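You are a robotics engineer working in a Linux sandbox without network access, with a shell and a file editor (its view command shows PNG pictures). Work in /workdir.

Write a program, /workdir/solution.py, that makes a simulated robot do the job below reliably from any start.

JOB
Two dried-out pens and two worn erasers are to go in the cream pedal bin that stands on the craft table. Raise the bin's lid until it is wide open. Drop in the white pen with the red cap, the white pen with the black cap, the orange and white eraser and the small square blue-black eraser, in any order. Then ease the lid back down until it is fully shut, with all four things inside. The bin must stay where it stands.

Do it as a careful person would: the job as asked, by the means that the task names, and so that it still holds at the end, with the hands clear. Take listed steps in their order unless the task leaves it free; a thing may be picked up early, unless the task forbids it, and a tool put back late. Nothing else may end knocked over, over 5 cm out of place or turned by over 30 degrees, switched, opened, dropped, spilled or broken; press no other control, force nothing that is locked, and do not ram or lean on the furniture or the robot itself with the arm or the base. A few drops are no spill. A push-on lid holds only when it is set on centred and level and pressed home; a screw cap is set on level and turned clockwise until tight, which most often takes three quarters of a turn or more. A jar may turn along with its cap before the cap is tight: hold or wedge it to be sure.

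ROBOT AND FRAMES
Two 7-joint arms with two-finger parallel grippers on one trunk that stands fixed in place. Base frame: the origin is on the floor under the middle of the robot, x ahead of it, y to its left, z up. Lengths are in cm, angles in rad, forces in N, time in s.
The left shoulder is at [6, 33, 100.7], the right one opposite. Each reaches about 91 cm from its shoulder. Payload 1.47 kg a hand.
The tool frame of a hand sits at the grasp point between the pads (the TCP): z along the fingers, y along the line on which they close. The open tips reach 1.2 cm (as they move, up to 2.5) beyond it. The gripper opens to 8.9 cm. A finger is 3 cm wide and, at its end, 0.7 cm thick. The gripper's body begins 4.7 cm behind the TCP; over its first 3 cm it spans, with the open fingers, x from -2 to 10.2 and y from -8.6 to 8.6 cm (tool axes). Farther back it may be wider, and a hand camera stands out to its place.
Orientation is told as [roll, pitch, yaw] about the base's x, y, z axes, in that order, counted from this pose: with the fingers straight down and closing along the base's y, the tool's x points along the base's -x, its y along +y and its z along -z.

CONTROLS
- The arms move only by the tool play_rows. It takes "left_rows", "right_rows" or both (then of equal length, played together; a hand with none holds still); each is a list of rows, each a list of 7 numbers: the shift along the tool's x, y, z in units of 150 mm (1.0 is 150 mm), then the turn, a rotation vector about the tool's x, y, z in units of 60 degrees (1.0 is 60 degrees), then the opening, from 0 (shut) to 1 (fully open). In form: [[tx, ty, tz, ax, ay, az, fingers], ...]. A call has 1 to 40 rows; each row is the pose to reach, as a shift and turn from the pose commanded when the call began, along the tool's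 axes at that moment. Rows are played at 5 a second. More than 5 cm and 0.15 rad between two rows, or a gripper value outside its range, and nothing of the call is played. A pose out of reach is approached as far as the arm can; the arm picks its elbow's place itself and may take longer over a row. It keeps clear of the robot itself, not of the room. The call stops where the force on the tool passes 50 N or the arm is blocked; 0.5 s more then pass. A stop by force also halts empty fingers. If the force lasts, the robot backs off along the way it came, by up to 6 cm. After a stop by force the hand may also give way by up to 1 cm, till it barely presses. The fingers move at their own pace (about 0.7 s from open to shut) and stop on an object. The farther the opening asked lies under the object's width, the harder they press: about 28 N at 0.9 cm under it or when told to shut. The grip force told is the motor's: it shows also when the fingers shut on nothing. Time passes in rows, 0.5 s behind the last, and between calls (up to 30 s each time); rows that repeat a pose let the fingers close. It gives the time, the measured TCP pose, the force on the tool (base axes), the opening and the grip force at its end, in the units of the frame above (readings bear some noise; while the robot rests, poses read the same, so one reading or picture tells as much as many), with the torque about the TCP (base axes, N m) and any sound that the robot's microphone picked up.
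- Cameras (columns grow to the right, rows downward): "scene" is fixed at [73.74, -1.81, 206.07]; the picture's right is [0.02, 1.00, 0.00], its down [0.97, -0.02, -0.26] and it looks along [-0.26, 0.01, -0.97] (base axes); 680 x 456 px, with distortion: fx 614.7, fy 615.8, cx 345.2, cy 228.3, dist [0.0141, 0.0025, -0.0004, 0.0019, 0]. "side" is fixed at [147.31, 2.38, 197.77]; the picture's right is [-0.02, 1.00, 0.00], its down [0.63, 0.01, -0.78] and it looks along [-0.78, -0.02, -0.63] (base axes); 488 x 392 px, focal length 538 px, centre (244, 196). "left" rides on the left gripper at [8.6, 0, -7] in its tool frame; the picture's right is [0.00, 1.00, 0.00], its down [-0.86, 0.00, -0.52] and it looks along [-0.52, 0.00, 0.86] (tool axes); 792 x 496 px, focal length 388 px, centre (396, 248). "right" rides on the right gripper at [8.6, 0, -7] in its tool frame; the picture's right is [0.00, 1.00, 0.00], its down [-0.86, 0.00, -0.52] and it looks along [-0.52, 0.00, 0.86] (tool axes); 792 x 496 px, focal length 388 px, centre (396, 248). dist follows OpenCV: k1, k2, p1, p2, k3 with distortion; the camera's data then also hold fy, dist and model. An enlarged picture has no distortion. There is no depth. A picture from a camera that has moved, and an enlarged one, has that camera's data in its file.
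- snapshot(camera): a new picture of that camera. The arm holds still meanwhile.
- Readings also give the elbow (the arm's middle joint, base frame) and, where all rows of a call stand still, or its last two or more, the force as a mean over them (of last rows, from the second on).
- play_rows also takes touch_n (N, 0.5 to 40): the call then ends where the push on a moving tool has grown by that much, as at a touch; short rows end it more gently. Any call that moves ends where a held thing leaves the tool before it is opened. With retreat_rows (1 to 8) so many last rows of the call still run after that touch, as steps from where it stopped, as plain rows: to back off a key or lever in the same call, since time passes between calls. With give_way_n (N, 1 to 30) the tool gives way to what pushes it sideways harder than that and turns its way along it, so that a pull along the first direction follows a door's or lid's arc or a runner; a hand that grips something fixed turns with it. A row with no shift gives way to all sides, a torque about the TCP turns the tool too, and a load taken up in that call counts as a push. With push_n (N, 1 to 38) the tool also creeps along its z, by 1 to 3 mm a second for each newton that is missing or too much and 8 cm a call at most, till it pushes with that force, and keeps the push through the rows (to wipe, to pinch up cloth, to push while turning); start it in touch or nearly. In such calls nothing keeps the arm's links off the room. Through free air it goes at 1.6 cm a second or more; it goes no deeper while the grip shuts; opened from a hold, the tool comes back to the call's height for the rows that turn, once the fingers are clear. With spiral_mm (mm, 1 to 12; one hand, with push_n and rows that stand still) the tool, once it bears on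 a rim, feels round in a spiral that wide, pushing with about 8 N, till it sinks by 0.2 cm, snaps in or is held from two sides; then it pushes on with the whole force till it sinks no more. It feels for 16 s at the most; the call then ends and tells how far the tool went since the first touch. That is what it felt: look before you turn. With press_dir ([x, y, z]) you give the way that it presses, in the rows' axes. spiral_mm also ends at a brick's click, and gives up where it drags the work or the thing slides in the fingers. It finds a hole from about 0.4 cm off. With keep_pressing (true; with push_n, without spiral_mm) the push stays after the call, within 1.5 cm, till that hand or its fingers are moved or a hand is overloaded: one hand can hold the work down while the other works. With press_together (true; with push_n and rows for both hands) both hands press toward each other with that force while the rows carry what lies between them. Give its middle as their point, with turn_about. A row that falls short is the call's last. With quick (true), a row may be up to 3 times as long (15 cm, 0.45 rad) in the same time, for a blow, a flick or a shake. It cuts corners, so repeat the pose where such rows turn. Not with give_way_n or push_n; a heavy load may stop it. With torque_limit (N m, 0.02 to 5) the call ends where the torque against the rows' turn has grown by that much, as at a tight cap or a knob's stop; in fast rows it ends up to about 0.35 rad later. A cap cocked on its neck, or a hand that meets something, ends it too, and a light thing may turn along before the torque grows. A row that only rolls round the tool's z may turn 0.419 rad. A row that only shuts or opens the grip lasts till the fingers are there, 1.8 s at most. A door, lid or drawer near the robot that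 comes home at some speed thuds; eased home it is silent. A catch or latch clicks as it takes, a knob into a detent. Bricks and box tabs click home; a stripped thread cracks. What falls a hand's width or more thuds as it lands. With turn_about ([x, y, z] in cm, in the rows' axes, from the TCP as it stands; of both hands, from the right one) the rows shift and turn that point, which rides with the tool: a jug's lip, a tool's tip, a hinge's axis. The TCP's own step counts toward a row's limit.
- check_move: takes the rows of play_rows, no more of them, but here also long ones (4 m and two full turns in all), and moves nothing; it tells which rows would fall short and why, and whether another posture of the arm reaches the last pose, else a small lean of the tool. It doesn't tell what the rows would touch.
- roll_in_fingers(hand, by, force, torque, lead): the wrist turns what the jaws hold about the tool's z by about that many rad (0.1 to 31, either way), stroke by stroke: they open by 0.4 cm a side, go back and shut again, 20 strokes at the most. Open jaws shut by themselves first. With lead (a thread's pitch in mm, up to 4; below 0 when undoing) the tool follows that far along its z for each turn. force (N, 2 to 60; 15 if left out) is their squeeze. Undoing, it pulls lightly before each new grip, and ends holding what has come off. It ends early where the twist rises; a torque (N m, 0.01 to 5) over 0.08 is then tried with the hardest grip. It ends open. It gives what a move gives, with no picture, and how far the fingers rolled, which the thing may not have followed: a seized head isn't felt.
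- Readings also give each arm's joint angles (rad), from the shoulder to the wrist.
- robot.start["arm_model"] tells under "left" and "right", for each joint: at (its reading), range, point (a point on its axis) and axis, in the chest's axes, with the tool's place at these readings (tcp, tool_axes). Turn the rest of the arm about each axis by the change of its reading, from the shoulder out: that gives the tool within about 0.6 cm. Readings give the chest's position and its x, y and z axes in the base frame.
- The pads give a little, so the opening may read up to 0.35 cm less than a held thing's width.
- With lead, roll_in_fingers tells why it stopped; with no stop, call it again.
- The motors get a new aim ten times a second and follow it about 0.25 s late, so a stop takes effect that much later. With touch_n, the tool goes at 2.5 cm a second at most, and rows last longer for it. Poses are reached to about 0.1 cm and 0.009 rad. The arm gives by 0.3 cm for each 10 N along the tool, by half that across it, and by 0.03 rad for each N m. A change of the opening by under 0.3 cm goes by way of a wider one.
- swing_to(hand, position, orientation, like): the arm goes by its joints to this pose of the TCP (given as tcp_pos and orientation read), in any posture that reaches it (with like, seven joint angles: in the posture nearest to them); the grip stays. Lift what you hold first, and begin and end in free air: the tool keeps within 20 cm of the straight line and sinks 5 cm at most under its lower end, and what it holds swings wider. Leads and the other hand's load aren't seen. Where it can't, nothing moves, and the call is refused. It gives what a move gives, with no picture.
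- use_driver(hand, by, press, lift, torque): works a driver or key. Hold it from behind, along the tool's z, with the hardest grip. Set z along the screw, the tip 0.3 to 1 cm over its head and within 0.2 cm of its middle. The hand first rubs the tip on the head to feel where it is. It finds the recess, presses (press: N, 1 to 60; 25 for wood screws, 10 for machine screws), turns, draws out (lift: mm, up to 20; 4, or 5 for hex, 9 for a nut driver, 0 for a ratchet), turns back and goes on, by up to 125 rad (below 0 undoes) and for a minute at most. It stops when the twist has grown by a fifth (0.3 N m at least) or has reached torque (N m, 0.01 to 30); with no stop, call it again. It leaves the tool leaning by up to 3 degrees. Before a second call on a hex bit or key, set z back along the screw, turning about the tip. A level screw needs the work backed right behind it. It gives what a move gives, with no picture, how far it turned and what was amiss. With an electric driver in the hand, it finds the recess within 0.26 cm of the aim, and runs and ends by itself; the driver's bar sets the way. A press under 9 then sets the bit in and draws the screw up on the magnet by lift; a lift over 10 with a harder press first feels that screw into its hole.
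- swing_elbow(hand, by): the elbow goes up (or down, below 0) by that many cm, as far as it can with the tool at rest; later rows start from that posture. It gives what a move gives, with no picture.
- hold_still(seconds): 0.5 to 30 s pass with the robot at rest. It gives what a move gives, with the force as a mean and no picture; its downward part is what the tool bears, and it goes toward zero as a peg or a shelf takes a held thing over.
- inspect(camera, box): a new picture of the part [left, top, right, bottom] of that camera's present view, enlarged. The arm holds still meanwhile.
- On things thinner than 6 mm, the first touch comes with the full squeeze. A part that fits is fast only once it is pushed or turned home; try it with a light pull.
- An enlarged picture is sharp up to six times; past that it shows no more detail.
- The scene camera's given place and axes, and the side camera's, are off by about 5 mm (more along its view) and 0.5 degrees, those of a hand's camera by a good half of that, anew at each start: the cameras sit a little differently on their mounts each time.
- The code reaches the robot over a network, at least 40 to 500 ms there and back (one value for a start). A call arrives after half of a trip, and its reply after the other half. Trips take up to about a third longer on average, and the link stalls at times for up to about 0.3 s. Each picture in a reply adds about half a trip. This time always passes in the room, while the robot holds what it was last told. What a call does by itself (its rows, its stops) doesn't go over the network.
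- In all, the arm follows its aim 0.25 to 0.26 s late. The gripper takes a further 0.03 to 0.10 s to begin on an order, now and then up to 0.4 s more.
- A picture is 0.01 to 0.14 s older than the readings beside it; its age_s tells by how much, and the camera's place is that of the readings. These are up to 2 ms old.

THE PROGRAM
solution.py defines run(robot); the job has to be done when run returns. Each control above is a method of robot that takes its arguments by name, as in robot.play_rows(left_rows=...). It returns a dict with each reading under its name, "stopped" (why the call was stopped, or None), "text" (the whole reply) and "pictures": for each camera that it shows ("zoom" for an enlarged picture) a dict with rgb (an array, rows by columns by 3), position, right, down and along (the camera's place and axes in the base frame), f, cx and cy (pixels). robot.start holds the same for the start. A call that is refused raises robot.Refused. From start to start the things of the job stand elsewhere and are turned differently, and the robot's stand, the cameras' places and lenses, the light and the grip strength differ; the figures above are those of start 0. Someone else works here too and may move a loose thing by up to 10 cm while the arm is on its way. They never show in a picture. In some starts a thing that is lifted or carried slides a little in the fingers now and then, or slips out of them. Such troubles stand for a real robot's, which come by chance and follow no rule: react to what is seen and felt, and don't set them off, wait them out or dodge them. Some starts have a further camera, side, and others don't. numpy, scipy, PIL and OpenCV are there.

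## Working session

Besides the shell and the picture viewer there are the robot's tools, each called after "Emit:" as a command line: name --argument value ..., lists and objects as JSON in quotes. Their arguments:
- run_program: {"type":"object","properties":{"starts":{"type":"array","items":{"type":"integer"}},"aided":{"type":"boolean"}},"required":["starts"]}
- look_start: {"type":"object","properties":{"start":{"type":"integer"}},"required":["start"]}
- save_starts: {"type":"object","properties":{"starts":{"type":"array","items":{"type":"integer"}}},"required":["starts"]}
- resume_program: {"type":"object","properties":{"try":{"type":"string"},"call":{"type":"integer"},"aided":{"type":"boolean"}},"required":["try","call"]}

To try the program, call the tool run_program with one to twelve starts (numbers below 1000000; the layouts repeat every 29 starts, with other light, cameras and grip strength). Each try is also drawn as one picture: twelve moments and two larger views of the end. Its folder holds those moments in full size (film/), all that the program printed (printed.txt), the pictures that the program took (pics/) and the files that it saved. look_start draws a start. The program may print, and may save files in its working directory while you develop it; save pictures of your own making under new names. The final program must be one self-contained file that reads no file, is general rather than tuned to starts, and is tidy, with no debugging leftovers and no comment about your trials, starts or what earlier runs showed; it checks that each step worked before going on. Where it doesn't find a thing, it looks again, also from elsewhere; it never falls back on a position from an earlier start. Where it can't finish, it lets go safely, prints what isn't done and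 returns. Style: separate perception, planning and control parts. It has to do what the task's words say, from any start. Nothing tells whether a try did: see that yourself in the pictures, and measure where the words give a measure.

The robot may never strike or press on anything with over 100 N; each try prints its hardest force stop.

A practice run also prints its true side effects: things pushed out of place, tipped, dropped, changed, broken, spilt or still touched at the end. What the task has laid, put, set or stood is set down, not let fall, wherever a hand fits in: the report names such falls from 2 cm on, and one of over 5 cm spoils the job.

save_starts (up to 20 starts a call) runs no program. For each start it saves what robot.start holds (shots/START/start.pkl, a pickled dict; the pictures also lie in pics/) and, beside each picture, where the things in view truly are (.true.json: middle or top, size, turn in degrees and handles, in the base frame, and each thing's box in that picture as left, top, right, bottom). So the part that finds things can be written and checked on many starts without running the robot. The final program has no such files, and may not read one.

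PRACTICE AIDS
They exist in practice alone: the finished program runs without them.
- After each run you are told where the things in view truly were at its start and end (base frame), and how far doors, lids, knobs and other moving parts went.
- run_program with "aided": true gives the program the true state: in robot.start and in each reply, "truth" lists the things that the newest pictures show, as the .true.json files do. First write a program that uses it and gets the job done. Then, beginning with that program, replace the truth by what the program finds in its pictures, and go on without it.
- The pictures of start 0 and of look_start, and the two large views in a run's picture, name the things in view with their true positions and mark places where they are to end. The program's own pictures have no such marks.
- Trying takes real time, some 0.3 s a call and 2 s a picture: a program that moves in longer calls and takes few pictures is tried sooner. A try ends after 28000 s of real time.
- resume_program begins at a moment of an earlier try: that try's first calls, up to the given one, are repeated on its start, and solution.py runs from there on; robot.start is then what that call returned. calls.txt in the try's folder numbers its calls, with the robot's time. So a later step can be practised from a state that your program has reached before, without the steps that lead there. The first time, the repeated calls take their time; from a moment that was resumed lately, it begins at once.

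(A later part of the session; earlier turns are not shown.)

```bash
cd /workdir && ls && cat mk.sh && wc -l src/*.py && ls dev runs
```

```text
dev
mk.sh
mont.py
pics
runs
shots
solution.py
src
start0
tab.py
view
cd /workdir
cat src/[a-g]*.py > solution.py
if [ "$1" = dev ]; then cat dev/trace.py >> solution.py; fi
if [ -n "$2" ]; then cat $2 >> solution.py; fi
python -c "import ast;ast.parse(open('solution.py').read())"; python -m pyflakes solution.py 2>/dev/null; wc -l solution.py
  170 src/a_head.py
  114 src/b1_view.py
  150 src/b2_bin.py
  258 src/b3_things.py
  151 src/c_kin.py
  324 src/d_plan.py
  250 src/e_plan2.py
  116 src/f_ctl.py
  326 src/g_job.py
 1859 total
dev:
cam.py
data.py
dump.py
ik1.py
job_aided.py
job_sw.py
k1.py
kin0.py
l0.py
lib.py
lib0.py
m1.py
m2.py
old
ov.py
ov2.py
ov3.py
sol_aided_v1.py
t2.py
t3.py
t4.py
t_b1.py
t_b2.py
t_b3.py
t_b4.py
t_c1.py
t_c2.py
t_cl.py
t_l1.py
t_lid.py
t_p1.py
t_p2.py
t_p3.py
t_p4.py
t_p4s.py
t_t1.py
t_t2.py
t_t3.py
t_t3s.py
t_t4.py
t_x.py
tr.py
trace.py
x_lid.py
x_lid2.py
x_lid3.py
x_lid4.py
x_lid5.py
x_odd.py

runs:
003_start4
004_start26
005_start4
006_start27
007_start26
008_start27
009_start16
009_start17
009_start26
009_start3
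010_start17
011_start17
012_start17
013_start17
014_start16
014_start17
014_start26
014_start3
015_start26
016_start26
017_start16
017_start17
017_start3
018_start0
018_start10
018_start17
018_start19
018_start22
018_start5
018_start6
018_start9
019_start58
019_start59
019_start60
020_start61
020_start62
020_start63
020_start64
020_start65
020_start66
020_start67
020_start68
021_start69
021_start70
021_start71
021_start72
021_start73
021_start74
021_start75
021_start76
021_start77
022_start75
023_start76
024_start71
025_start71
026_start71
027_start71
028_start71
029_start71
030_start71
030_start74
030_start75
031_start71
031_start73
032_start71
032_start74
032_start75
033_start78
033_start79
033_start80
033_start81
033_start82
033_start83
```

```bash
cd /workdir && cat src/a_head.py src/b1_view.py src/b2_bin.py
```

```text
"""Raise a pedal bin's lid, drop two pens and two erasers in, and ease the lid shut.

The file has four parts: what is known of the scene, perception, planning and control.
Lengths are in cm and angles in rad, in the robot's base frame unless said otherwise.
"""
from dataclasses import dataclass, replace
from itertools import product

import cv2
import numpy as np
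from scipy.spatial.transform import Rotation

# ======================================================================================
# The scene: geometry helpers, the hands, the bin and the things that go into it
# ======================================================================================

UP = np.array([0.0, 0.0, 1.0])
HANDS = ("left", "right")
FINGERS_DOWN = np.diag([-1.0, 1.0, -1.0])
FULL_OPENING = 8.87
FINGER_HALF_WIDTH = 1.5
FINGER_THICKNESS = 0.7
HAND_CAMERA_PLACE = np.array([8.6, 0.0, -7.0])
HAND_CAMERA_ALONG = np.array([-0.518, 0.0, 0.855])

TABLE_Z = 76.0
BIN_RADIUS = 12.5
RIM_Z = TABLE_Z + 34.9
LID_HEIGHT = 4.6
LID_OPEN = np.radians(94.0)
TAB_END = 14.7            # from the bin's axis
TAB_HALF_WIDTH = 4.0
TAB_THICKNESS = 0.6
TAB_RISE = 0.2            # of the tab's middle over the hinge
PEDAL_END = 17.5
PEDAL_HALF_WIDTH = 5.0
PEDAL_Z = TABLE_Z + 4.4


class Trouble(Exception):
    """A step could not be done."""


def unit(v):
    v = np.asarray(v, float)
    return v / np.linalg.norm(v, axis=-1, keepdims=True)


def turn(vector):
    """Rotation matrix (or a stack of them) of a rotation vector."""
    return Rotation.from_rotvec(vector).as_matrix()


def turn_vector(matrix):
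    return Rotation.from_matrix(matrix).as_rotvec()


def wrapped(angle, period=2 * np.pi):
    return (angle + period / 2) % period - period / 2


def heading(angle):
    """Level unit vector(s) at this angle from the base's x."""
    angle = np.asarray(angle, float)
    return np.stack([np.cos(angle), np.sin(angle), np.zeros_like(angle)], -1)


def tool_axes(z, x):
    """Tool orientation with its z along `z` and its x as near to `x` as can be."""
    z = unit(z)
    x = unit(x - z * np.dot(x, z))
    return np.column_stack([x, np.cross(z, x), z])


def tip_reach(opening):
    """How far the finger tips stand beyond the TCP; they swing on 5.5 cm links."""
    return np.sqrt(5.5 ** 2 - (opening / 2 - 0.89) ** 2) - 3.0


@dataclass(frozen=True)
class Bin:
    """Where the bin stands, which way its tab points and how far its lid is raised."""
    x: float
    y: float
    yaw: float
    lid: float = 0.0

    @property
    def foot(self):
        return np.array([self.x, self.y, TABLE_Z])

    @property
    def axes(self):
        """Columns: toward the tab, along the hinge, up."""
        return turn(UP * self.yaw)

    @property
    def hinge(self):
        return np.array([self.x, self.y, RIM_Z]) - BIN_RADIUS * heading(self.yaw)

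    def lid_axes(self, angle=None):
        """Columns: from the hinge to the tab, along the hinge, out of the lid's top."""
        angle = self.lid if angle is None else angle
        return self.axes @ turn([0.0, -angle, 0.0])


@dataclass(frozen=True)
class Kind:
    """A thing of the job: its size, and its coloured stretches along its length."""
    name: str
    length: float
    width: float
    height: float
    parts: tuple          # (colour, from, to), measured from the middle
    odds: float = 1.0     # of its lying so

    @property
    def is_pen(self):
        return self.length > FULL_OPENING

    @property
    def is_block(self):
        return len(self.parts) == 1

    @property
    def symmetry(self):
        """The least turn after which it looks the same."""
        return 2 * np.pi if not self.is_block else np.pi / 2 if self.length == self.width else np.pi

    def on_edge(self):
        return self if self.is_pen else replace(self, width=self.height, height=self.width, odds=0.8)


KINDS = (
    Kind("pen with the red cap", 13.6, 1.15, 1.15, (("white", -6.8, 3.4), ("red", 3.4, 6.8))),
    Kind("pen with the black cap", 13.6, 1.15, 1.15, (("white", -6.8, 3.4), ("black", 3.4, 6.8))),
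    Kind("orange and white eraser", 6.2, 2.2, 1.2, (("orange", -3.1, 0.8), ("white", 0.8, 3.1))),
    Kind("blue-black eraser", 2.8, 2.8, 1.2, (("black", -1.4, 1.4),)),
)


@dataclass(frozen=True, eq=False)
class Thing:
    """A thing as it was seen lying on the table."""
    kind: Kind
    x: float
    y: float
    yaw: float
    score: float
    clutter: np.ndarray   # rows of x, y on other things round it

    @property
    def middle(self):
        return np.array([self.x, self.y, TABLE_Z + self.kind.height / 2])

    def distance(self, other):
        return np.hypot(self.x - other.x, self.y - other.y)

    def covers(self, other):
        """Whether the two take up some of the same place."""
        mine, theirs = self.spheres(), other.spheres()
        return np.linalg.norm(mine[:, None, :2] - theirs[:, :2], axis=-1).min() < 1.3

    def spheres(self):
        """Rows of x, y, z, radius that enclose it."""
        kind = self.kind
        count = int(np.ceil(kind.length / 2.3))
        along = (np.arange(count) + 0.5) / count * kind.length - kind.length / 2
        centres = self.middle + along[:, None] * heading(self.yaw)
        return np.column_stack([centres, np.full(count, np.hypot(kind.width, kind.length / count) / 2)])


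# ======================================================================================
# Perception: pictures, and finding the bin and the things in them
# ======================================================================================

class View:
    """One picture and its camera. `robot` holds rows of x, y, z, radius that may block the sight."""

    def __init__(self, picture, robot):
        self.position = np.array(picture["position"], float)
        self.axes = np.column_stack([picture["right"], picture["down"], picture["along"]])
        self.focal = np.array([picture["f"], picture.get("fy", picture["f"])])
        self.centre = np.array([picture["cx"], picture["cy"]]) - 0.5
        self.distortion = picture.get("dist", np.zeros(5))
        self.colour = np.log(picture["rgb"].astype(np.float32) + 4.0)
        self.open = self._past(robot)

    def _past(self, spheres):
        """One where a pixel's line of sight passes all the spheres, else zero."""
        height, width = self.colour.shape[:2]
        pixels = np.stack(np.meshgrid(np.arange(1.5, width, 4), np.arange(1.5, height, 4)), -1)
        sights = unit(np.dstack([(pixels - self.centre) / self.focal, np.ones(pixels.shape[:2])]))
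        centres = (spheres[:, :3] - self.position) @ self.axes
        tangents = (centres ** 2).sum(1) - (spheres[:, 3] + 0.4) ** 2
        blocked = (sights @ centres[tangents > 0].T > np.sqrt(tangents[tangents > 0])).any(-1)
        return cv2.resize((~blocked).astype(np.float32), (width, height))

    def project(self, points):
        """Pixels (column, row) of the points; far outside for points that the camera doesn't face."""
        local = (points - self.position) @ self.axes
        x, y = (local[..., i] / np.maximum(local[..., 2], 1e-3) for i in (0, 1))
        k1, k2, p1, p2, k3 = self.distortion
        square = x * x + y * y
        swell = 1 + square * (k1 + square * (k2 + square * k3))
        lens = np.stack([x * swell + 2 * p1 * x * y + p2 * (square + 2 * x * x),
                         y * swell + 2 * p2 * x * y + p1 * (square + 2 * y * y)], -1)
        return np.where((square < 4.0)[..., None], lens * self.focal + self.centre, -1e3)

    def scale(self, point):
        """Pixels to the cm at this point."""
        return self.focal[0] / np.linalg.norm(point - self.position)

    def open_past(self, bodies):
        """Like `open`, but also zero on these convex bodies, each given by its corners."""
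        mask = self.open.copy()
        for corners in bodies:
            local = (corners - self.position) @ self.axes
            ahead, behind = local[local[:, 2] > 2.0], local[local[:, 2] <= 2.0, None]
            if len(ahead):
                cuts = behind + (ahead - behind) * (2.0 - behind[..., 2:]) / (ahead - behind)[..., 2:]
                local = np.vstack([ahead, cuts.reshape(-1, 3)])
                pixels = local[:, :2] / local[:, 2:] * self.focal + self.centre
                cv2.fillConvexPoly(mask, cv2.convexHull(pixels.round().astype(np.int32)), 0.0)
        return mask

    def slopes(self, blur):
        """The colours' change to the right and downward over about `blur` pixels."""
        smooth = cv2.GaussianBlur(self.colour, (0, 0), blur)
        gain = 2.5 * np.hypot(blur, 0.8) / 8
        return [cv2.Sobel(smooth, -1, dx, 1 - dx, scale=gain) for dx in (1, 0)]


def read(image, pixels):
    """The image's values at these pixels; zero outside it."""
    flat = pixels.reshape(-1, 2).astype(np.float32)
    padded = np.resize(flat, (len(flat) // 1000 + 1, 1000, 2))
    values = cv2.remap(image, padded, None, cv2.INTER_LINEAR).reshape(-1, *image.shape[2:])
    return values[:len(flat)].reshape(pixels.shape[:-1] + image.shape[2:])


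def grid(xs, ys, z):
    """Points (len(xs), len(ys), 3) on a level plane."""
    return np.stack(np.meshgrid(xs, ys, [z], indexing="ij"), -1)[:, :, 0]


def edge_fit(view, slopes, points, along, outward=None):
    """How well the picture has edges at these points that run `along`: -1 to 1, and 0 where unseen.

    With `outward`, the picture also has to turn lighter that way."""
    pixels = view.project(points)
    run = unit(view.project(points + 0.1 * along) - pixels + 1e-9)
    across = run[..., ::-1] * [1, -1]
    right, down = (read(slope, pixels) for slope in slopes)
    over, beside = (right * way[..., :1] + down * way[..., 1:] for way in (across, run))
    if outward is None:
        over, beside = (over ** 2).mean(-1), (beside ** 2).mean(-1)
        size = np.sqrt(over + beside) + 1e-6
        return (over - beside) / size / (size + 0.25)
    side = np.sign(((view.project(points + 0.1 * outward) - pixels) * across).sum(-1))
    over, beside = side * over.mean(-1), beside.mean(-1)
    size = np.hypot(over, beside) + 1e-6
    return over * np.abs(over) / size / (size + 0.5)


# An open finger's outline as the hand's camera sees it: from, to and outward, in the tool's axes.
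FINGER_OUTLINE = np.array([((1.42, 5.28, 1.05), (1.42, 5.28, 0.0), (0, 1, 0)),
                           ((1.42, 5.38, -0.4), (1.42, 5.38, -1.6), (0, 1, 0)),
                           ((1.42, 4.8, 1.1), (1.42, 5.2, 1.1), (0, 0, 1)),
                           ((1.1, 4.52, 1.1), (-1.1, 4.52, 1.1), (0, 0, 1)),
                           ((-1.53, 4.52, 0.7), (-1.53, 4.52, -0.5), (-1, 0, 0))])


def camera_error(view, position, axes):
    """How far a hand's camera sits from its given place, in the tool's axes, as its open fingers show."""
    begin, end, outward = np.repeat(np.vstack([FINGER_OUTLINE, FINGER_OUTLINE * [1, -1, 1]]), 6, 0).transpose(1, 0, 2)
    points = begin + np.resize(np.linspace(0, 1, 6), (len(begin), 1)) * (end - begin)
    error = np.zeros(3)
    for step, count, blur in ((0.1, 9, 2.5), (0.025, 5, 1.0)):
        errors = error + step * np.array(list(product(range(-count, count + 1), repeat=3)))
        fit = edge_fit(view, view.slopes(blur), position + (points - errors[:, None]) @ axes.T,
                       unit(end - begin) @ axes.T, outward @ axes.T).mean(1)
        error = errors[fit.argmax()]
    return error if fit.max() > 0.3 else np.zeros(3)


# ---- The bin ---------------------------------------------------------------------------
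# It is found by its edges: the lid's outline, the dark bands at its rim and foot, and the dark
# tab, pedal and hinge plate, which tell how it is turned.

ROUND = heading(np.linspace(0, 2 * np.pi, 48, endpoint=False))
# Radius and height over the hinge.
LID_PROFILE = np.array([(12.5, -0.3), (12.5, 0.7), (11.0, 2.2), (6.0, 3.7), (0.0, 4.2)])
# Radius, height, and whether the light side is above or below.
BAND_EDGES = ((12.35, TABLE_Z, -1), (12.3, TABLE_Z + 3.0, 1), (12.4, RIM_Z - 1.4, -1), (12.45, RIM_Z - 0.4, 1))
# Root, tip and half width, from the hinge.
TAB_PLATE = ((24.5, 0.0, 0.25), (27.05, 0.0, 0.25), 3.75)
PEDAL_PLATE = ((25.0, 0.0, PEDAL_Z - RIM_Z), (30.2, 0.0, PEDAL_Z - RIM_Z), PEDAL_HALF_WIDTH)
HINGE_PLATE = ((0.0, 0.0, 1.2), (-0.2, 0.0, -3.3), 3.3)
YAWS = np.radians(np.arange(0.0, 360.0, 0.5))


def seen_edge_fit(view, slopes, points, along, outward=None):
    return edge_fit(view, slopes, points, along, outward) * read(view.open, view.project(points))


def round_edges_fit(view, slopes, places, shut):
    """For each place (N, 3) of the bin's axis: how well its round edges fit the picture."""
    edges = []
    for radius, height, light_side in BAND_EDGES if shut else BAND_EDGES[:3]:
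        points = places[:, None] + radius * ROUND + height * UP
        edges.append((points, (unit(view.position - points) * ROUND).sum(-1) > 0.15, light_side * UP))
    for before, (radius, height), after in zip(LID_PROFILE, LID_PROFILE[1:], LID_PROFILE[2:]) if shut else ():
        points = places[:, None] + radius * ROUND + (RIM_Z + height) * UP
        facing = [((view.position - points) * (rise * ROUND - spread * UP)).sum(-1) > 0
                  for spread, rise in ((radius, height) - before, after - (radius, height))]
        edges.append((points, facing[0] != facing[1], None))
    if not shut:
        mouth = places[:, None] + 12.4 * ROUND + (RIM_Z - 0.4) * UP
        edges.append((mouth, (unit(view.position - mouth) * ROUND).sum(-1) < 0.15, None))
    total = np.zeros(len(places))
    for points, shown, outward in edges:
        place, azimuth = np.nonzero(shown)
        if len(place):
            fit = seen_edge_fit(view, slopes, points[shown], np.cross(UP, ROUND)[azimuth], outward)
            total += np.bincount(place, fit, len(places))
    return total / len(ROUND)


def behind_bin(view, bin_, points):
    """Whether the bin's body hides the points."""
    start, way = (points - bin_.foot)[..., :2], (view.position - points)[..., :2]
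    last = np.clip((RIM_Z + 1.0 - points[..., 2]) / np.maximum(view.position[2] - points[..., 2], 1e-3), 0, 1)
    share = np.clip(-(start * way).sum(-1) / (way ** 2).sum(-1), 0, last)
    return np.linalg.norm(start + share[..., None] * way, axis=-1) < BIN_RADIUS - 0.1


def hinged_frames(bin_, yaws, lids):
    """Origins (N, 1, 3) and axes as rows (N, 3, 3) of frames on the hinge, for these yaws and lid angles."""
    yaws, lids = (np.atleast_1d(angles) for angles in np.broadcast_arrays(yaws, lids))
    origins = np.array([bin_.x, bin_.y, RIM_Z]) - BIN_RADIUS * heading(yaws)
    return origins[:, None], (turn(np.outer(yaws, UP)) @ turn(np.outer(lids, [0, -1, 0]))).transpose(0, 2, 1)


def plate_fit(view, slopes, bin_, plate, frames):
    """For each frame: how well the sides and the end of a dark plate fit the picture."""
    (root, tip, half_width), (origins, axes) = (np.array(part) for part in plate), frames
    reach, across = unit(tip - root), np.array([0.0, 1.0, 0.0])
    outline = [(root + share * (tip - root) + side * half_width * across, reach, side * across)
               for side, share in product((-1, 1), np.linspace(0.1, 0.8, 5))]
    outline += [(tip + share * half_width * across, across, reach) for share in np.linspace(-0.8, 0.8, 6)]
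    points, along, outward = (np.array(part) @ axes for part in zip(*outline))
    points, face = points + origins, (np.cross(reach, across) @ axes)[:, None]
    shown = ~behind_bin(view, bin_, points) & (np.abs((unit(view.position - points) * face).sum(-1)) > 0.15)
    return (seen_edge_fit(view, slopes, points, along, outward) * shown).mean(1)


def lid_fit(view, slopes, bin_, frames):
    """For each frame of the lid: how well its edge and its tab fit the picture."""
    origins, axes = frames
    fits = [seen_edge_fit(view, slopes, origins + (BIN_RADIUS * ROUND + [BIN_RADIUS, 0, height]) @ axes,
                          np.cross(UP, ROUND) @ axes) for height in LID_PROFILE[:2, 1]]
    return np.maximum(*fits).mean(1) + plate_fit(view, slopes, bin_, TAB_PLATE, frames)


def yaw_fit(view, bin_):
    """For each of YAWS: how well the parts that tell the bin's turn fit the picture."""
    slopes, level = view.slopes(1.2), hinged_frames(bin_, YAWS, 0.0)
    if bin_.lid:
        return lid_fit(view, slopes, bin_, hinged_frames(bin_, YAWS, bin_.lid))
    return sum(plate_fit(view, slopes, bin_, plate, level) for plate in (TAB_PLATE, PEDAL_PLATE, HINGE_PLATE))


def spot_bin(views, lid):
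    """Where the bin roughly stands, by a search of the whole table; None if nothing like it shows."""
    places = grid(np.arange(30.0, 95.0), np.arange(-55.0, 56.0), 0.0).reshape(-1, 3)
    middle = np.array([55.0, 0.0, RIM_Z - 15.0])
    fit = sum(round_edges_fit(view, view.slopes(0.45 * view.scale(middle)), places, not lid) for view in views)
    best = places[fit.argmax()]
    rival = fit[np.linalg.norm(places - best, axis=1) > 5.0].max()
    return Bin(best[0], best[1], 0.0, lid) if fit.max() > 1.3 * rival else None


def bin_as_seen(view, bin_):
    """The bin at the place where this picture has it, and how well that fits."""
    place = np.array([bin_.x, bin_.y, 0.0])
    for step, count in ((0.25, 8), (0.06, 5)):
        steps = step * np.arange(-count, count + 1)
        places = place + grid(steps, steps, 0.0).reshape(-1, 3)
        slopes = view.slopes(max(0.8, 0.7 * step * view.scale(bin_.hinge)))
        fit = round_edges_fit(view, slopes, places, not bin_.lid)
        place = places[fit.argmax()]
    return replace(bin_, x=place[0], y=place[1]), fit.max()


def measure_bin(views, bin_):
    """The bin by all these pictures, the near ones counting most; and by how much its turn beats any other."""
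    places, weights, fit = [], [], np.zeros(len(YAWS))
    for view in views:
        seen, quality = bin_as_seen(view, bin_)
        places.append((seen.x, seen.y))
        weights.append(1e-6 + ramp(quality, 0.1, 0.3) / np.linalg.norm(view.position - bin_.foot - 30 * UP) ** 2)
        fit += yaw_fit(view, seen)
    best = YAWS[fit.argmax()]
    offsets = wrapped(YAWS - best)
    peak = np.maximum(0, fit - 0.8 * fit.max()) * (np.abs(offsets) < 0.15) + 1e-12
    lead = fit.max() - fit[np.abs(offsets) > 0.4].max()
    return Bin(*np.average(places, 0, weights), best + np.average(offsets, weights=peak), bin_.lid), lead


def lid_angle(view, bin_):
    """How far the lid is raised, by a picture from above: the bin's mouth is dark unless the lid is on it."""
    def light(points):
        pixels = view.project(points)
        return np.median(read(view.colour, pixels)[read(past_lid, pixels) > 0.5])

    raised = replace(bin_, lid=LID_OPEN)
    past_lid = view.open_past(bin_bodies(raised)[2:])
    mouth = bin_.foot + (RIM_Z - TABLE_Z) * UP + np.linspace(2.0, 10.0, 5)[:, None, None] * ROUND
    if light(mouth) > light(bin_.foot + 25.0 * ROUND) - 0.7:
        return 0.0
    seen, angles = bin_as_seen(view, raised)[0], np.radians(np.arange(50.0, 106.0))
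    return angles[lid_fit(view, view.slopes(1.2), seen, hinged_frames(seen, seen.yaw, angles)).argmax()]


def bin_bodies(bin_):
    """The bin's wall, pedal, lid and tab as convex bodies, each given by its corners."""
    wall = bin_.foot + np.vstack([(BIN_RADIUS + 0.3) * ROUND + height * UP for height in (0, RIM_Z - TABLE_Z)])
    pedal = np.array(list(product((BIN_RADIUS - 1, PEDAL_END + 0.4), (-PEDAL_HALF_WIDTH - 0.2, PEDAL_HALF_WIDTH + 0.2),
                                  (1.0, PEDAL_Z - TABLE_Z + 0.2))))
    lid = np.vstack([(radius + 0.4) * ROUND + height * UP for radius, height in LID_PROFILE])
    tab = np.array(list(product((BIN_RADIUS - 1, TAB_END + 0.3), (-TAB_HALF_WIDTH, TAB_HALF_WIDTH), (-0.3, 0.7))))
    on_lid = [bin_.hinge + (part + [BIN_RADIUS, 0, 0]) @ bin_.lid_axes().T for part in (lid, tab)]
    return [wall, bin_.foot + pedal @ bin_.axes.T, *on_lid]
```

```bash
cd /workdir && cat src/b3_things.py
```

```text
# ---- The things on the table -----------------------------------------------------------
# A picture is laid flat on the table and each colour is told against the table's own colour
# nearby, which takes out light and colour cast. A thing shows by its coloured stretches, its
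# outline and the bare table round it. The erasers are glossy, so their tops may glint.

COLOUR_AXES = np.array([[1 / 3, 1 / 3, 1 / 3], [2.0, -2.0, 0.0], [0.0, -2.5, 2.5]]).T   # light, red, blue
TINTS = {"white": [(0.5, -0.2, 0.65)],
         "black": [(-0.8, -0.15, 0.75)],
         "red": [(-0.3, 1.8, 0.8)],
         "orange": [(0.0, 0.9, -0.7), (0.2, 0.55, 0.05)]}
TABLE_AREA = np.array([(20.0, -75.0), (100.0, 75.0)])
CELL = 0.2
MAP_HEIGHT = 0.6          # of the map's plane over the table


def ramp(values, zero, one):
    return np.clip((values - zero) / (one - zero), 0, 1).astype(np.float32)


def table_front(views, bin_):
    """How far ahead the table begins: the long straight edge on which the views agree best."""
    xs = np.arange(TABLE_AREA[0, 0], bin_.x - 5.0, 0.25)
    lines, along = grid(xs, np.arange(-60.0, 61.0, 2.0), TABLE_Z), np.array([0.0, 1.0, 0.0])
    fits = np.array([seen_edge_fit(view, view.slopes(max(1.0, 0.35 * view.scale(bin_.foot))), lines, along).mean(1)
                     for view in views])
    agreement = np.sqrt(cv2.dilate(fits, np.ones((1, 5))).clip(0)).sum(0)
    return xs[(agreement + fits.sum(0)).argmax()]


def usual_colour(colour, seen):
    """The median colour round each cell, over about a hand's length."""
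    shrunk, share = (cv2.resize(image, None, fx=0.25, fy=0.25, interpolation=cv2.INTER_AREA)
                     for image in (colour, seen))
    shrunk = np.where(share[..., None] > 0.99, shrunk, np.nan)
    windows = np.lib.stride_tricks.sliding_window_view(
        np.pad(shrunk, ((7, 7), (7, 7), (0, 0)), constant_values=np.nan), (15, 15), (0, 1))
    ordered = np.sort(windows.reshape(*shrunk.shape, -1))
    middle = np.isfinite(ordered).sum(-1, keepdims=True) // 2
    median = np.nan_to_num(np.take_along_axis(ordered, middle, -1)[..., 0])
    return cv2.resize(median, colour.shape[1::-1])


def tint_map(change, tint):
    """How much each cell's colour differs from the table's in this way, from 0 to 1."""
    along = change @ unit(tint)
    return ramp(along / np.linalg.norm(tint), 0.2, 0.6) * ramp(along / (np.linalg.norm(change, axis=-1) + 1e-6), 0.55, 0.8)


def edge_map(colour):
    """Each cell's edge as a vector: up to one long, and at twice the angle of the edge's normal."""
    smooth = cv2.GaussianBlur(colour, (0, 0), 0.6) * np.float32([1.0, 0.6, 0.6])
    by_x, by_y = (cv2.Sobel(smooth, -1, 1 - row, row, scale=0.3) for row in (1, 0))
    size = np.sqrt((by_x ** 2 + by_y ** 2).sum(-1)) + 1e-6
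    doubled = np.dstack([(by_x ** 2 - by_y ** 2).sum(-1), (2 * by_x * by_y).sum(-1)])
    return doubled * (ramp(size, 0.04, 0.17) / size ** 2)[..., None]


class TableMap:
    """The table, or its part `near` a point, as one view shows it from straight above.

    What lies before the table's `front` counts as bare."""

    def __init__(self, view, bin_, front, near=None):
        area = TABLE_AREA if near is None else near[:2] + np.array([[-28.0], [28.0]])
        self.camera, self.corner, self.front = view.position, area[0], front
        points = grid(*(np.arange(low, high, CELL) for low, high in area.T), TABLE_Z + MAP_HEIGHT)
        pixels, self.places = view.project(points), points[..., :2]
        self.seen = (read(view.open_past(bin_bodies(bin_)), pixels) > 0.99).astype(np.float32)
        colour = (read(cv2.GaussianBlur(view.colour, (0, 0), 0.6), pixels) @ COLOUR_AXES).astype(np.float32)
        on_table = ramp(points[..., :1], front + 0.5, front + 1.0)
        change = (colour - usual_colour(colour, self.seen * on_table[..., 0])) * on_table
        self.light = cv2.GaussianBlur(change[..., 0], (0, 0), 0.6)
        self.bare = ramp(np.linalg.norm(change * [0.4, 1, 1], axis=-1), 0.5, 0.25)
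        self.tints = {name: np.max([tint_map(change, tint) for tint in tints], 0) for name, tints in TINTS.items()}
        self.edges = edge_map(colour) * on_table * cv2.erode(self.seen, np.ones((3, 3)))[..., None]

    def _cells(self, poses, along, across):
        """Where the grid of points `along` by `across` a thing lies, for each pose (x, y, yaw)."""
        along, across = (np.ravel(part) for part in np.meshgrid(along, across, indexing="ij"))
        x, y, yaw = poses.T[..., None]
        return np.stack([y - self.corner[1] + np.sin(yaw) * along + np.cos(yaw) * across,
                         x - self.corner[0] + np.cos(yaw) * along - np.sin(yaw) * across], -1) / CELL

    def _raised(self, poses, height):
        """The poses at which the map shows what lies at this height over them."""
        lean = (poses[:, :2] - self.camera[:2]) / (self.camera[2] - TABLE_Z - height)
        return poses + np.pad(lean * (height - MAP_HEIGHT), ((0, 0), (0, 1)))

    def _side(self, kind, poses, quarter):
        """Poses in the middle of one side of the thing's outline, facing out; and half that side's length."""
        reach, half = np.roll([kind.length / 2, kind.width / 2], quarter)
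        poses = poses + [0, 0, quarter * np.pi / 2]
        foot, top, out = self._raised(poses, 0.0), self._raised(poses, kind.height), heading(poses[:, 2])
        return np.where(((top - foot) * out).sum(1, keepdims=True) > 0, top, foot) + reach * out, half

    def _mean(self, image, cells, unseen):
        seen = read(self.seen, cells)
        return (seen * read(image, cells) + (1 - seen) * unseen).mean(1)

    def _colour_score(self, kind, poses):
        poses, scores = self._raised(poses, kind.height / 2), []
        for colour, begin, end in kind.parts:
            cells = self._cells(poses, np.linspace(begin + 0.3, end - 0.3, 8),
                                np.linspace(-1, 1, 3) * (kind.width / 2 - 0.3))
            in_sight = ramp(read(self.seen, cells).mean(1), 0.1, 0.4)
            scores.append(self._mean(self.tints[colour], cells, 0.45) * in_sight)
        return np.prod(scores, 0) ** (2 / len(scores))

    def _surround_score(self, kind, poses):
        """One for bare table all round; less beside other things, least where a colour runs on."""
        apart = {colour: (1 - self.tints[colour]) * (0.55 + 0.45 * self.bare) for colour, *_ in kind.parts}
        scores = []
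        for quarter in range(4):
            side, half = self._side(kind, poses, quarter)
            if quarter % 2:
                strips = [(colour, (quarter - 2) * np.linspace(begin + 0.3, end - 0.3, 6))
                          for colour, begin, end in kind.parts]
            else:
                strips = [(kind.parts[0 if quarter else -1][0], np.linspace(-1, 1, 3) * (half - 0.3))]
            scores += [self._mean(apart[colour], self._cells(side, (0.65, 1.05), strip), 0.75) for colour, strip in strips]
        return np.sqrt(np.min(scores, 0)) * np.mean(scores, 0) ** 2

    def _outline_score(self, kind, poses):
        """Whether all four sides of a block show as edges."""
        scores = []
        for quarter in range(4):
            side, half = self._side(kind, poses, quarter)
            cells = self._cells(side, (-0.2, 0.0, 0.2), np.linspace(-0.7, 0.7, 4) * half)
            fit = (read(self.edges, cells) * heading(2 * side[:, 2:])[..., :2]).sum(-1) + 0.4 * (1 - read(self.seen, cells))
            scores.append(fit.reshape(-1, 3, 4).mean(2).max(1).clip(0, 1))
        return np.sqrt(np.min(scores, 0)) * np.mean(scores, 0)

    def _glint_score(self, kind, poses):
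        """Whether a block's top is plain, as it is where it mirrors a light."""
        spans = (np.linspace(-1, 1, 5) * (size / 2 - 0.55) for size in (kind.length, kind.width))
        cells = self._cells(self._raised(poses, kind.height), *spans)
        light = read(self.light, cells)
        rough = (light + light[:, ::-1]).std(1) / 2     # an even slope across the top cancels
        return ramp(rough, 0.11, 0.05) * read(self.seen, cells).min(1)

    def _scores(self, kind, poses):
        """For each pose (x, y, yaw): how much it looks as if the thing lay so, from 0 to 1."""
        score = self._colour_score(kind, poses)
        if kind.is_block:
            score = np.maximum(np.sqrt(score), 0.8 * self._glint_score(kind, poses)) * self._outline_score(kind, poses)
        return kind.odds * score * self._surround_score(kind, poses)

    def _first_guesses(self, kind):
        """Poses in which the thing's most telling part lies on a small patch like it."""
        colour, begin, end = next(part for part in kind.parts if part[0] != "white")
        if kind.is_block:
            likely = cv2.blur(np.linalg.norm(self.edges, axis=-1), (21, 21)) > 0.25
            likely &= cv2.blur(self.bare, (31, 31)) > 0.45
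        else:
            likely = cv2.blur(self.tints[colour] * self.seen, (5, 5)) > 0.45
            likely &= (cv2.blur(self.bare, (31, 31)) > 0.3) & (cv2.blur(self.tints[colour], (25, 25)) < 0.7)
        places = self.places[::2, ::2][likely[::2, ::2]]
        yaws = np.arange(0, kind.symmetry, np.radians(5 if kind.is_pen else 15))
        middles = places[:, None] - (begin + end) / 2 * heading(yaws)[:, :2]
        poses = np.column_stack([middles.reshape(-1, 2), np.tile(yaws, len(places))])
        return poses[read(self.tints["white"], self._cells(poses, 0, 0))[:, 0] > 0.2] if kind.is_pen else poses

    def _settle(self, kind, pose):
        """The middle of the best poses near this one."""
        steps = np.array(list(product(range(-3, 4), repeat=3))) * [0.15, 0.15, 0.35 / kind.length]
        for _ in range(4):
            scores = self._scores(kind, pose + steps)
            weights = np.maximum(scores - 0.8 * scores.max(), 1e-9)
            pose = pose + weights @ steps / weights.sum()
        return Thing(kind, *pose, scores.max(), self._clutter(kind, pose))

    def _clutter(self, kind, pose):
        """Points on the outlines of other things near this pose."""
        outlines = cv2.blur(np.linalg.norm(self.edges, axis=-1), (3, 3)) * (1 - cv2.erode(self.bare, np.ones((3, 3))))
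        points = self.places[::2, ::2][outlines[::2, ::2] > 0.6]
        local = (points - pose[:2]) @ turn(UP * pose[2])[:2, :2]
        apart = (np.abs(local) - [kind.length / 2, kind.width / 2]).max(1)
        return points[(apart > 1.5) & (apart < 14.0) & (points[:, 0] > self.front + 2.0)]

    def find(self, kind):
        """Where the thing may lie, the likeliest place first."""
        poses, found = self._first_guesses(kind), []
        scores = self._scores(kind, poses) if len(poses) else np.zeros(1)
        while len(found) < 3 and scores.max() > 0.08:
            best = poses[scores.argmax()]
            found.append(self._settle(kind, best))
            scores[np.linalg.norm(poses[:, :2] - best[:2], axis=1) < 3.0] = 0
        return sorted(found, key=lambda thing: -thing.score)

    def shows(self, thing):
        """The share of the thing's place that is in sight."""
        spans = (np.linspace(-0.5, 0.5, 5) * (size + 1.0) for size in (thing.kind.length, thing.kind.width))
        return float(read(self.seen, self._cells(np.array([[thing.x, thing.y, thing.yaw]]), *spans)).mean())


LIKELY, SURE, PLAIN = 0.35, 0.5, 0.7      # scores: worth a look, good enough to grip, beyond doubt


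class Sightings:
    """Where the things that are still out may lie; newer pictures overrule older ones."""

    def __init__(self):
        self.shapes = set(KINDS)
        self.things, self.refuted = [], []
        self.last_places = {}

    def take_in(self, table):
        """Forgets what the map shows to be gone, and adds and gives what it shows."""
        found = []
        for thing in sorted((thing for shape in self.shapes for thing in table.find(shape)), key=lambda t: -t.score):
            if thing.score > LIKELY and not any(better.covers(thing) for better in found):
                found.append(thing)
        self.things = found + [thing for thing in self.things if table.shows(thing) < 0.9]
        self.last_places.update({thing.kind.name: thing.middle for thing in found[::-1] if self._is_sure(thing)})
        return found

    def _is_sure(self, thing):
        doubted = any(old.kind.name == thing.kind.name and old.distance(thing) < 2.5 for old in self.refuted)
        return thing.score > (PLAIN if doubted else SURE)

    def of(self, kind):
        return sorted((thing for thing in self.things if thing.kind.name == kind.name), key=lambda t: -t.score)

    def sure(self, kind):
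        return next(filter(self._is_sure, self.of(kind)), None)

    def likely(self, kind):
        """The best sighting near the place where the thing is last known to have been."""
        place = self.last_places.get(kind.name, np.inf)
        return next((thing for thing in self.of(kind) if np.linalg.norm(thing.middle - place) < 15.0), None)

    def confirm(self, thing, table):
        """The thing as a close look shows it, which may be elsewhere by now; or None."""
        needed = SURE if thing.score > SURE else LIKELY
        seen = next((new for new in self.take_in(table) if new.kind.name == thing.kind.name
                     and new.score > (needed if new.distance(thing) < 2.5 else SURE)), None)
        self.things = [old for old in self.things if old is not thing]
        if seen is None:
            self.refuted.append(thing)
            return None
        self.forget(thing.kind)
        self.things.append(seen)
        return replace(seen, yaw=thing.yaw + wrapped(seen.yaw - thing.yaw, seen.kind.symmetry))

    def forget(self, kind):
        self.things = [thing for thing in self.things if thing.kind.name != kind.name]

    def note_gone(self, kind):
        self.forget(kind)
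        self.shapes = {shape for shape in self.shapes if shape.name != kind.name}

    def note_fall(self, kind, place):
        """The thing has left the fingers over this place, and may have landed on its edge."""
        self.note_gone(kind)
        self.shapes |= {kind, kind.on_edge()}
        self.last_places[kind.name] = np.array([*place[:2], TABLE_Z])
```

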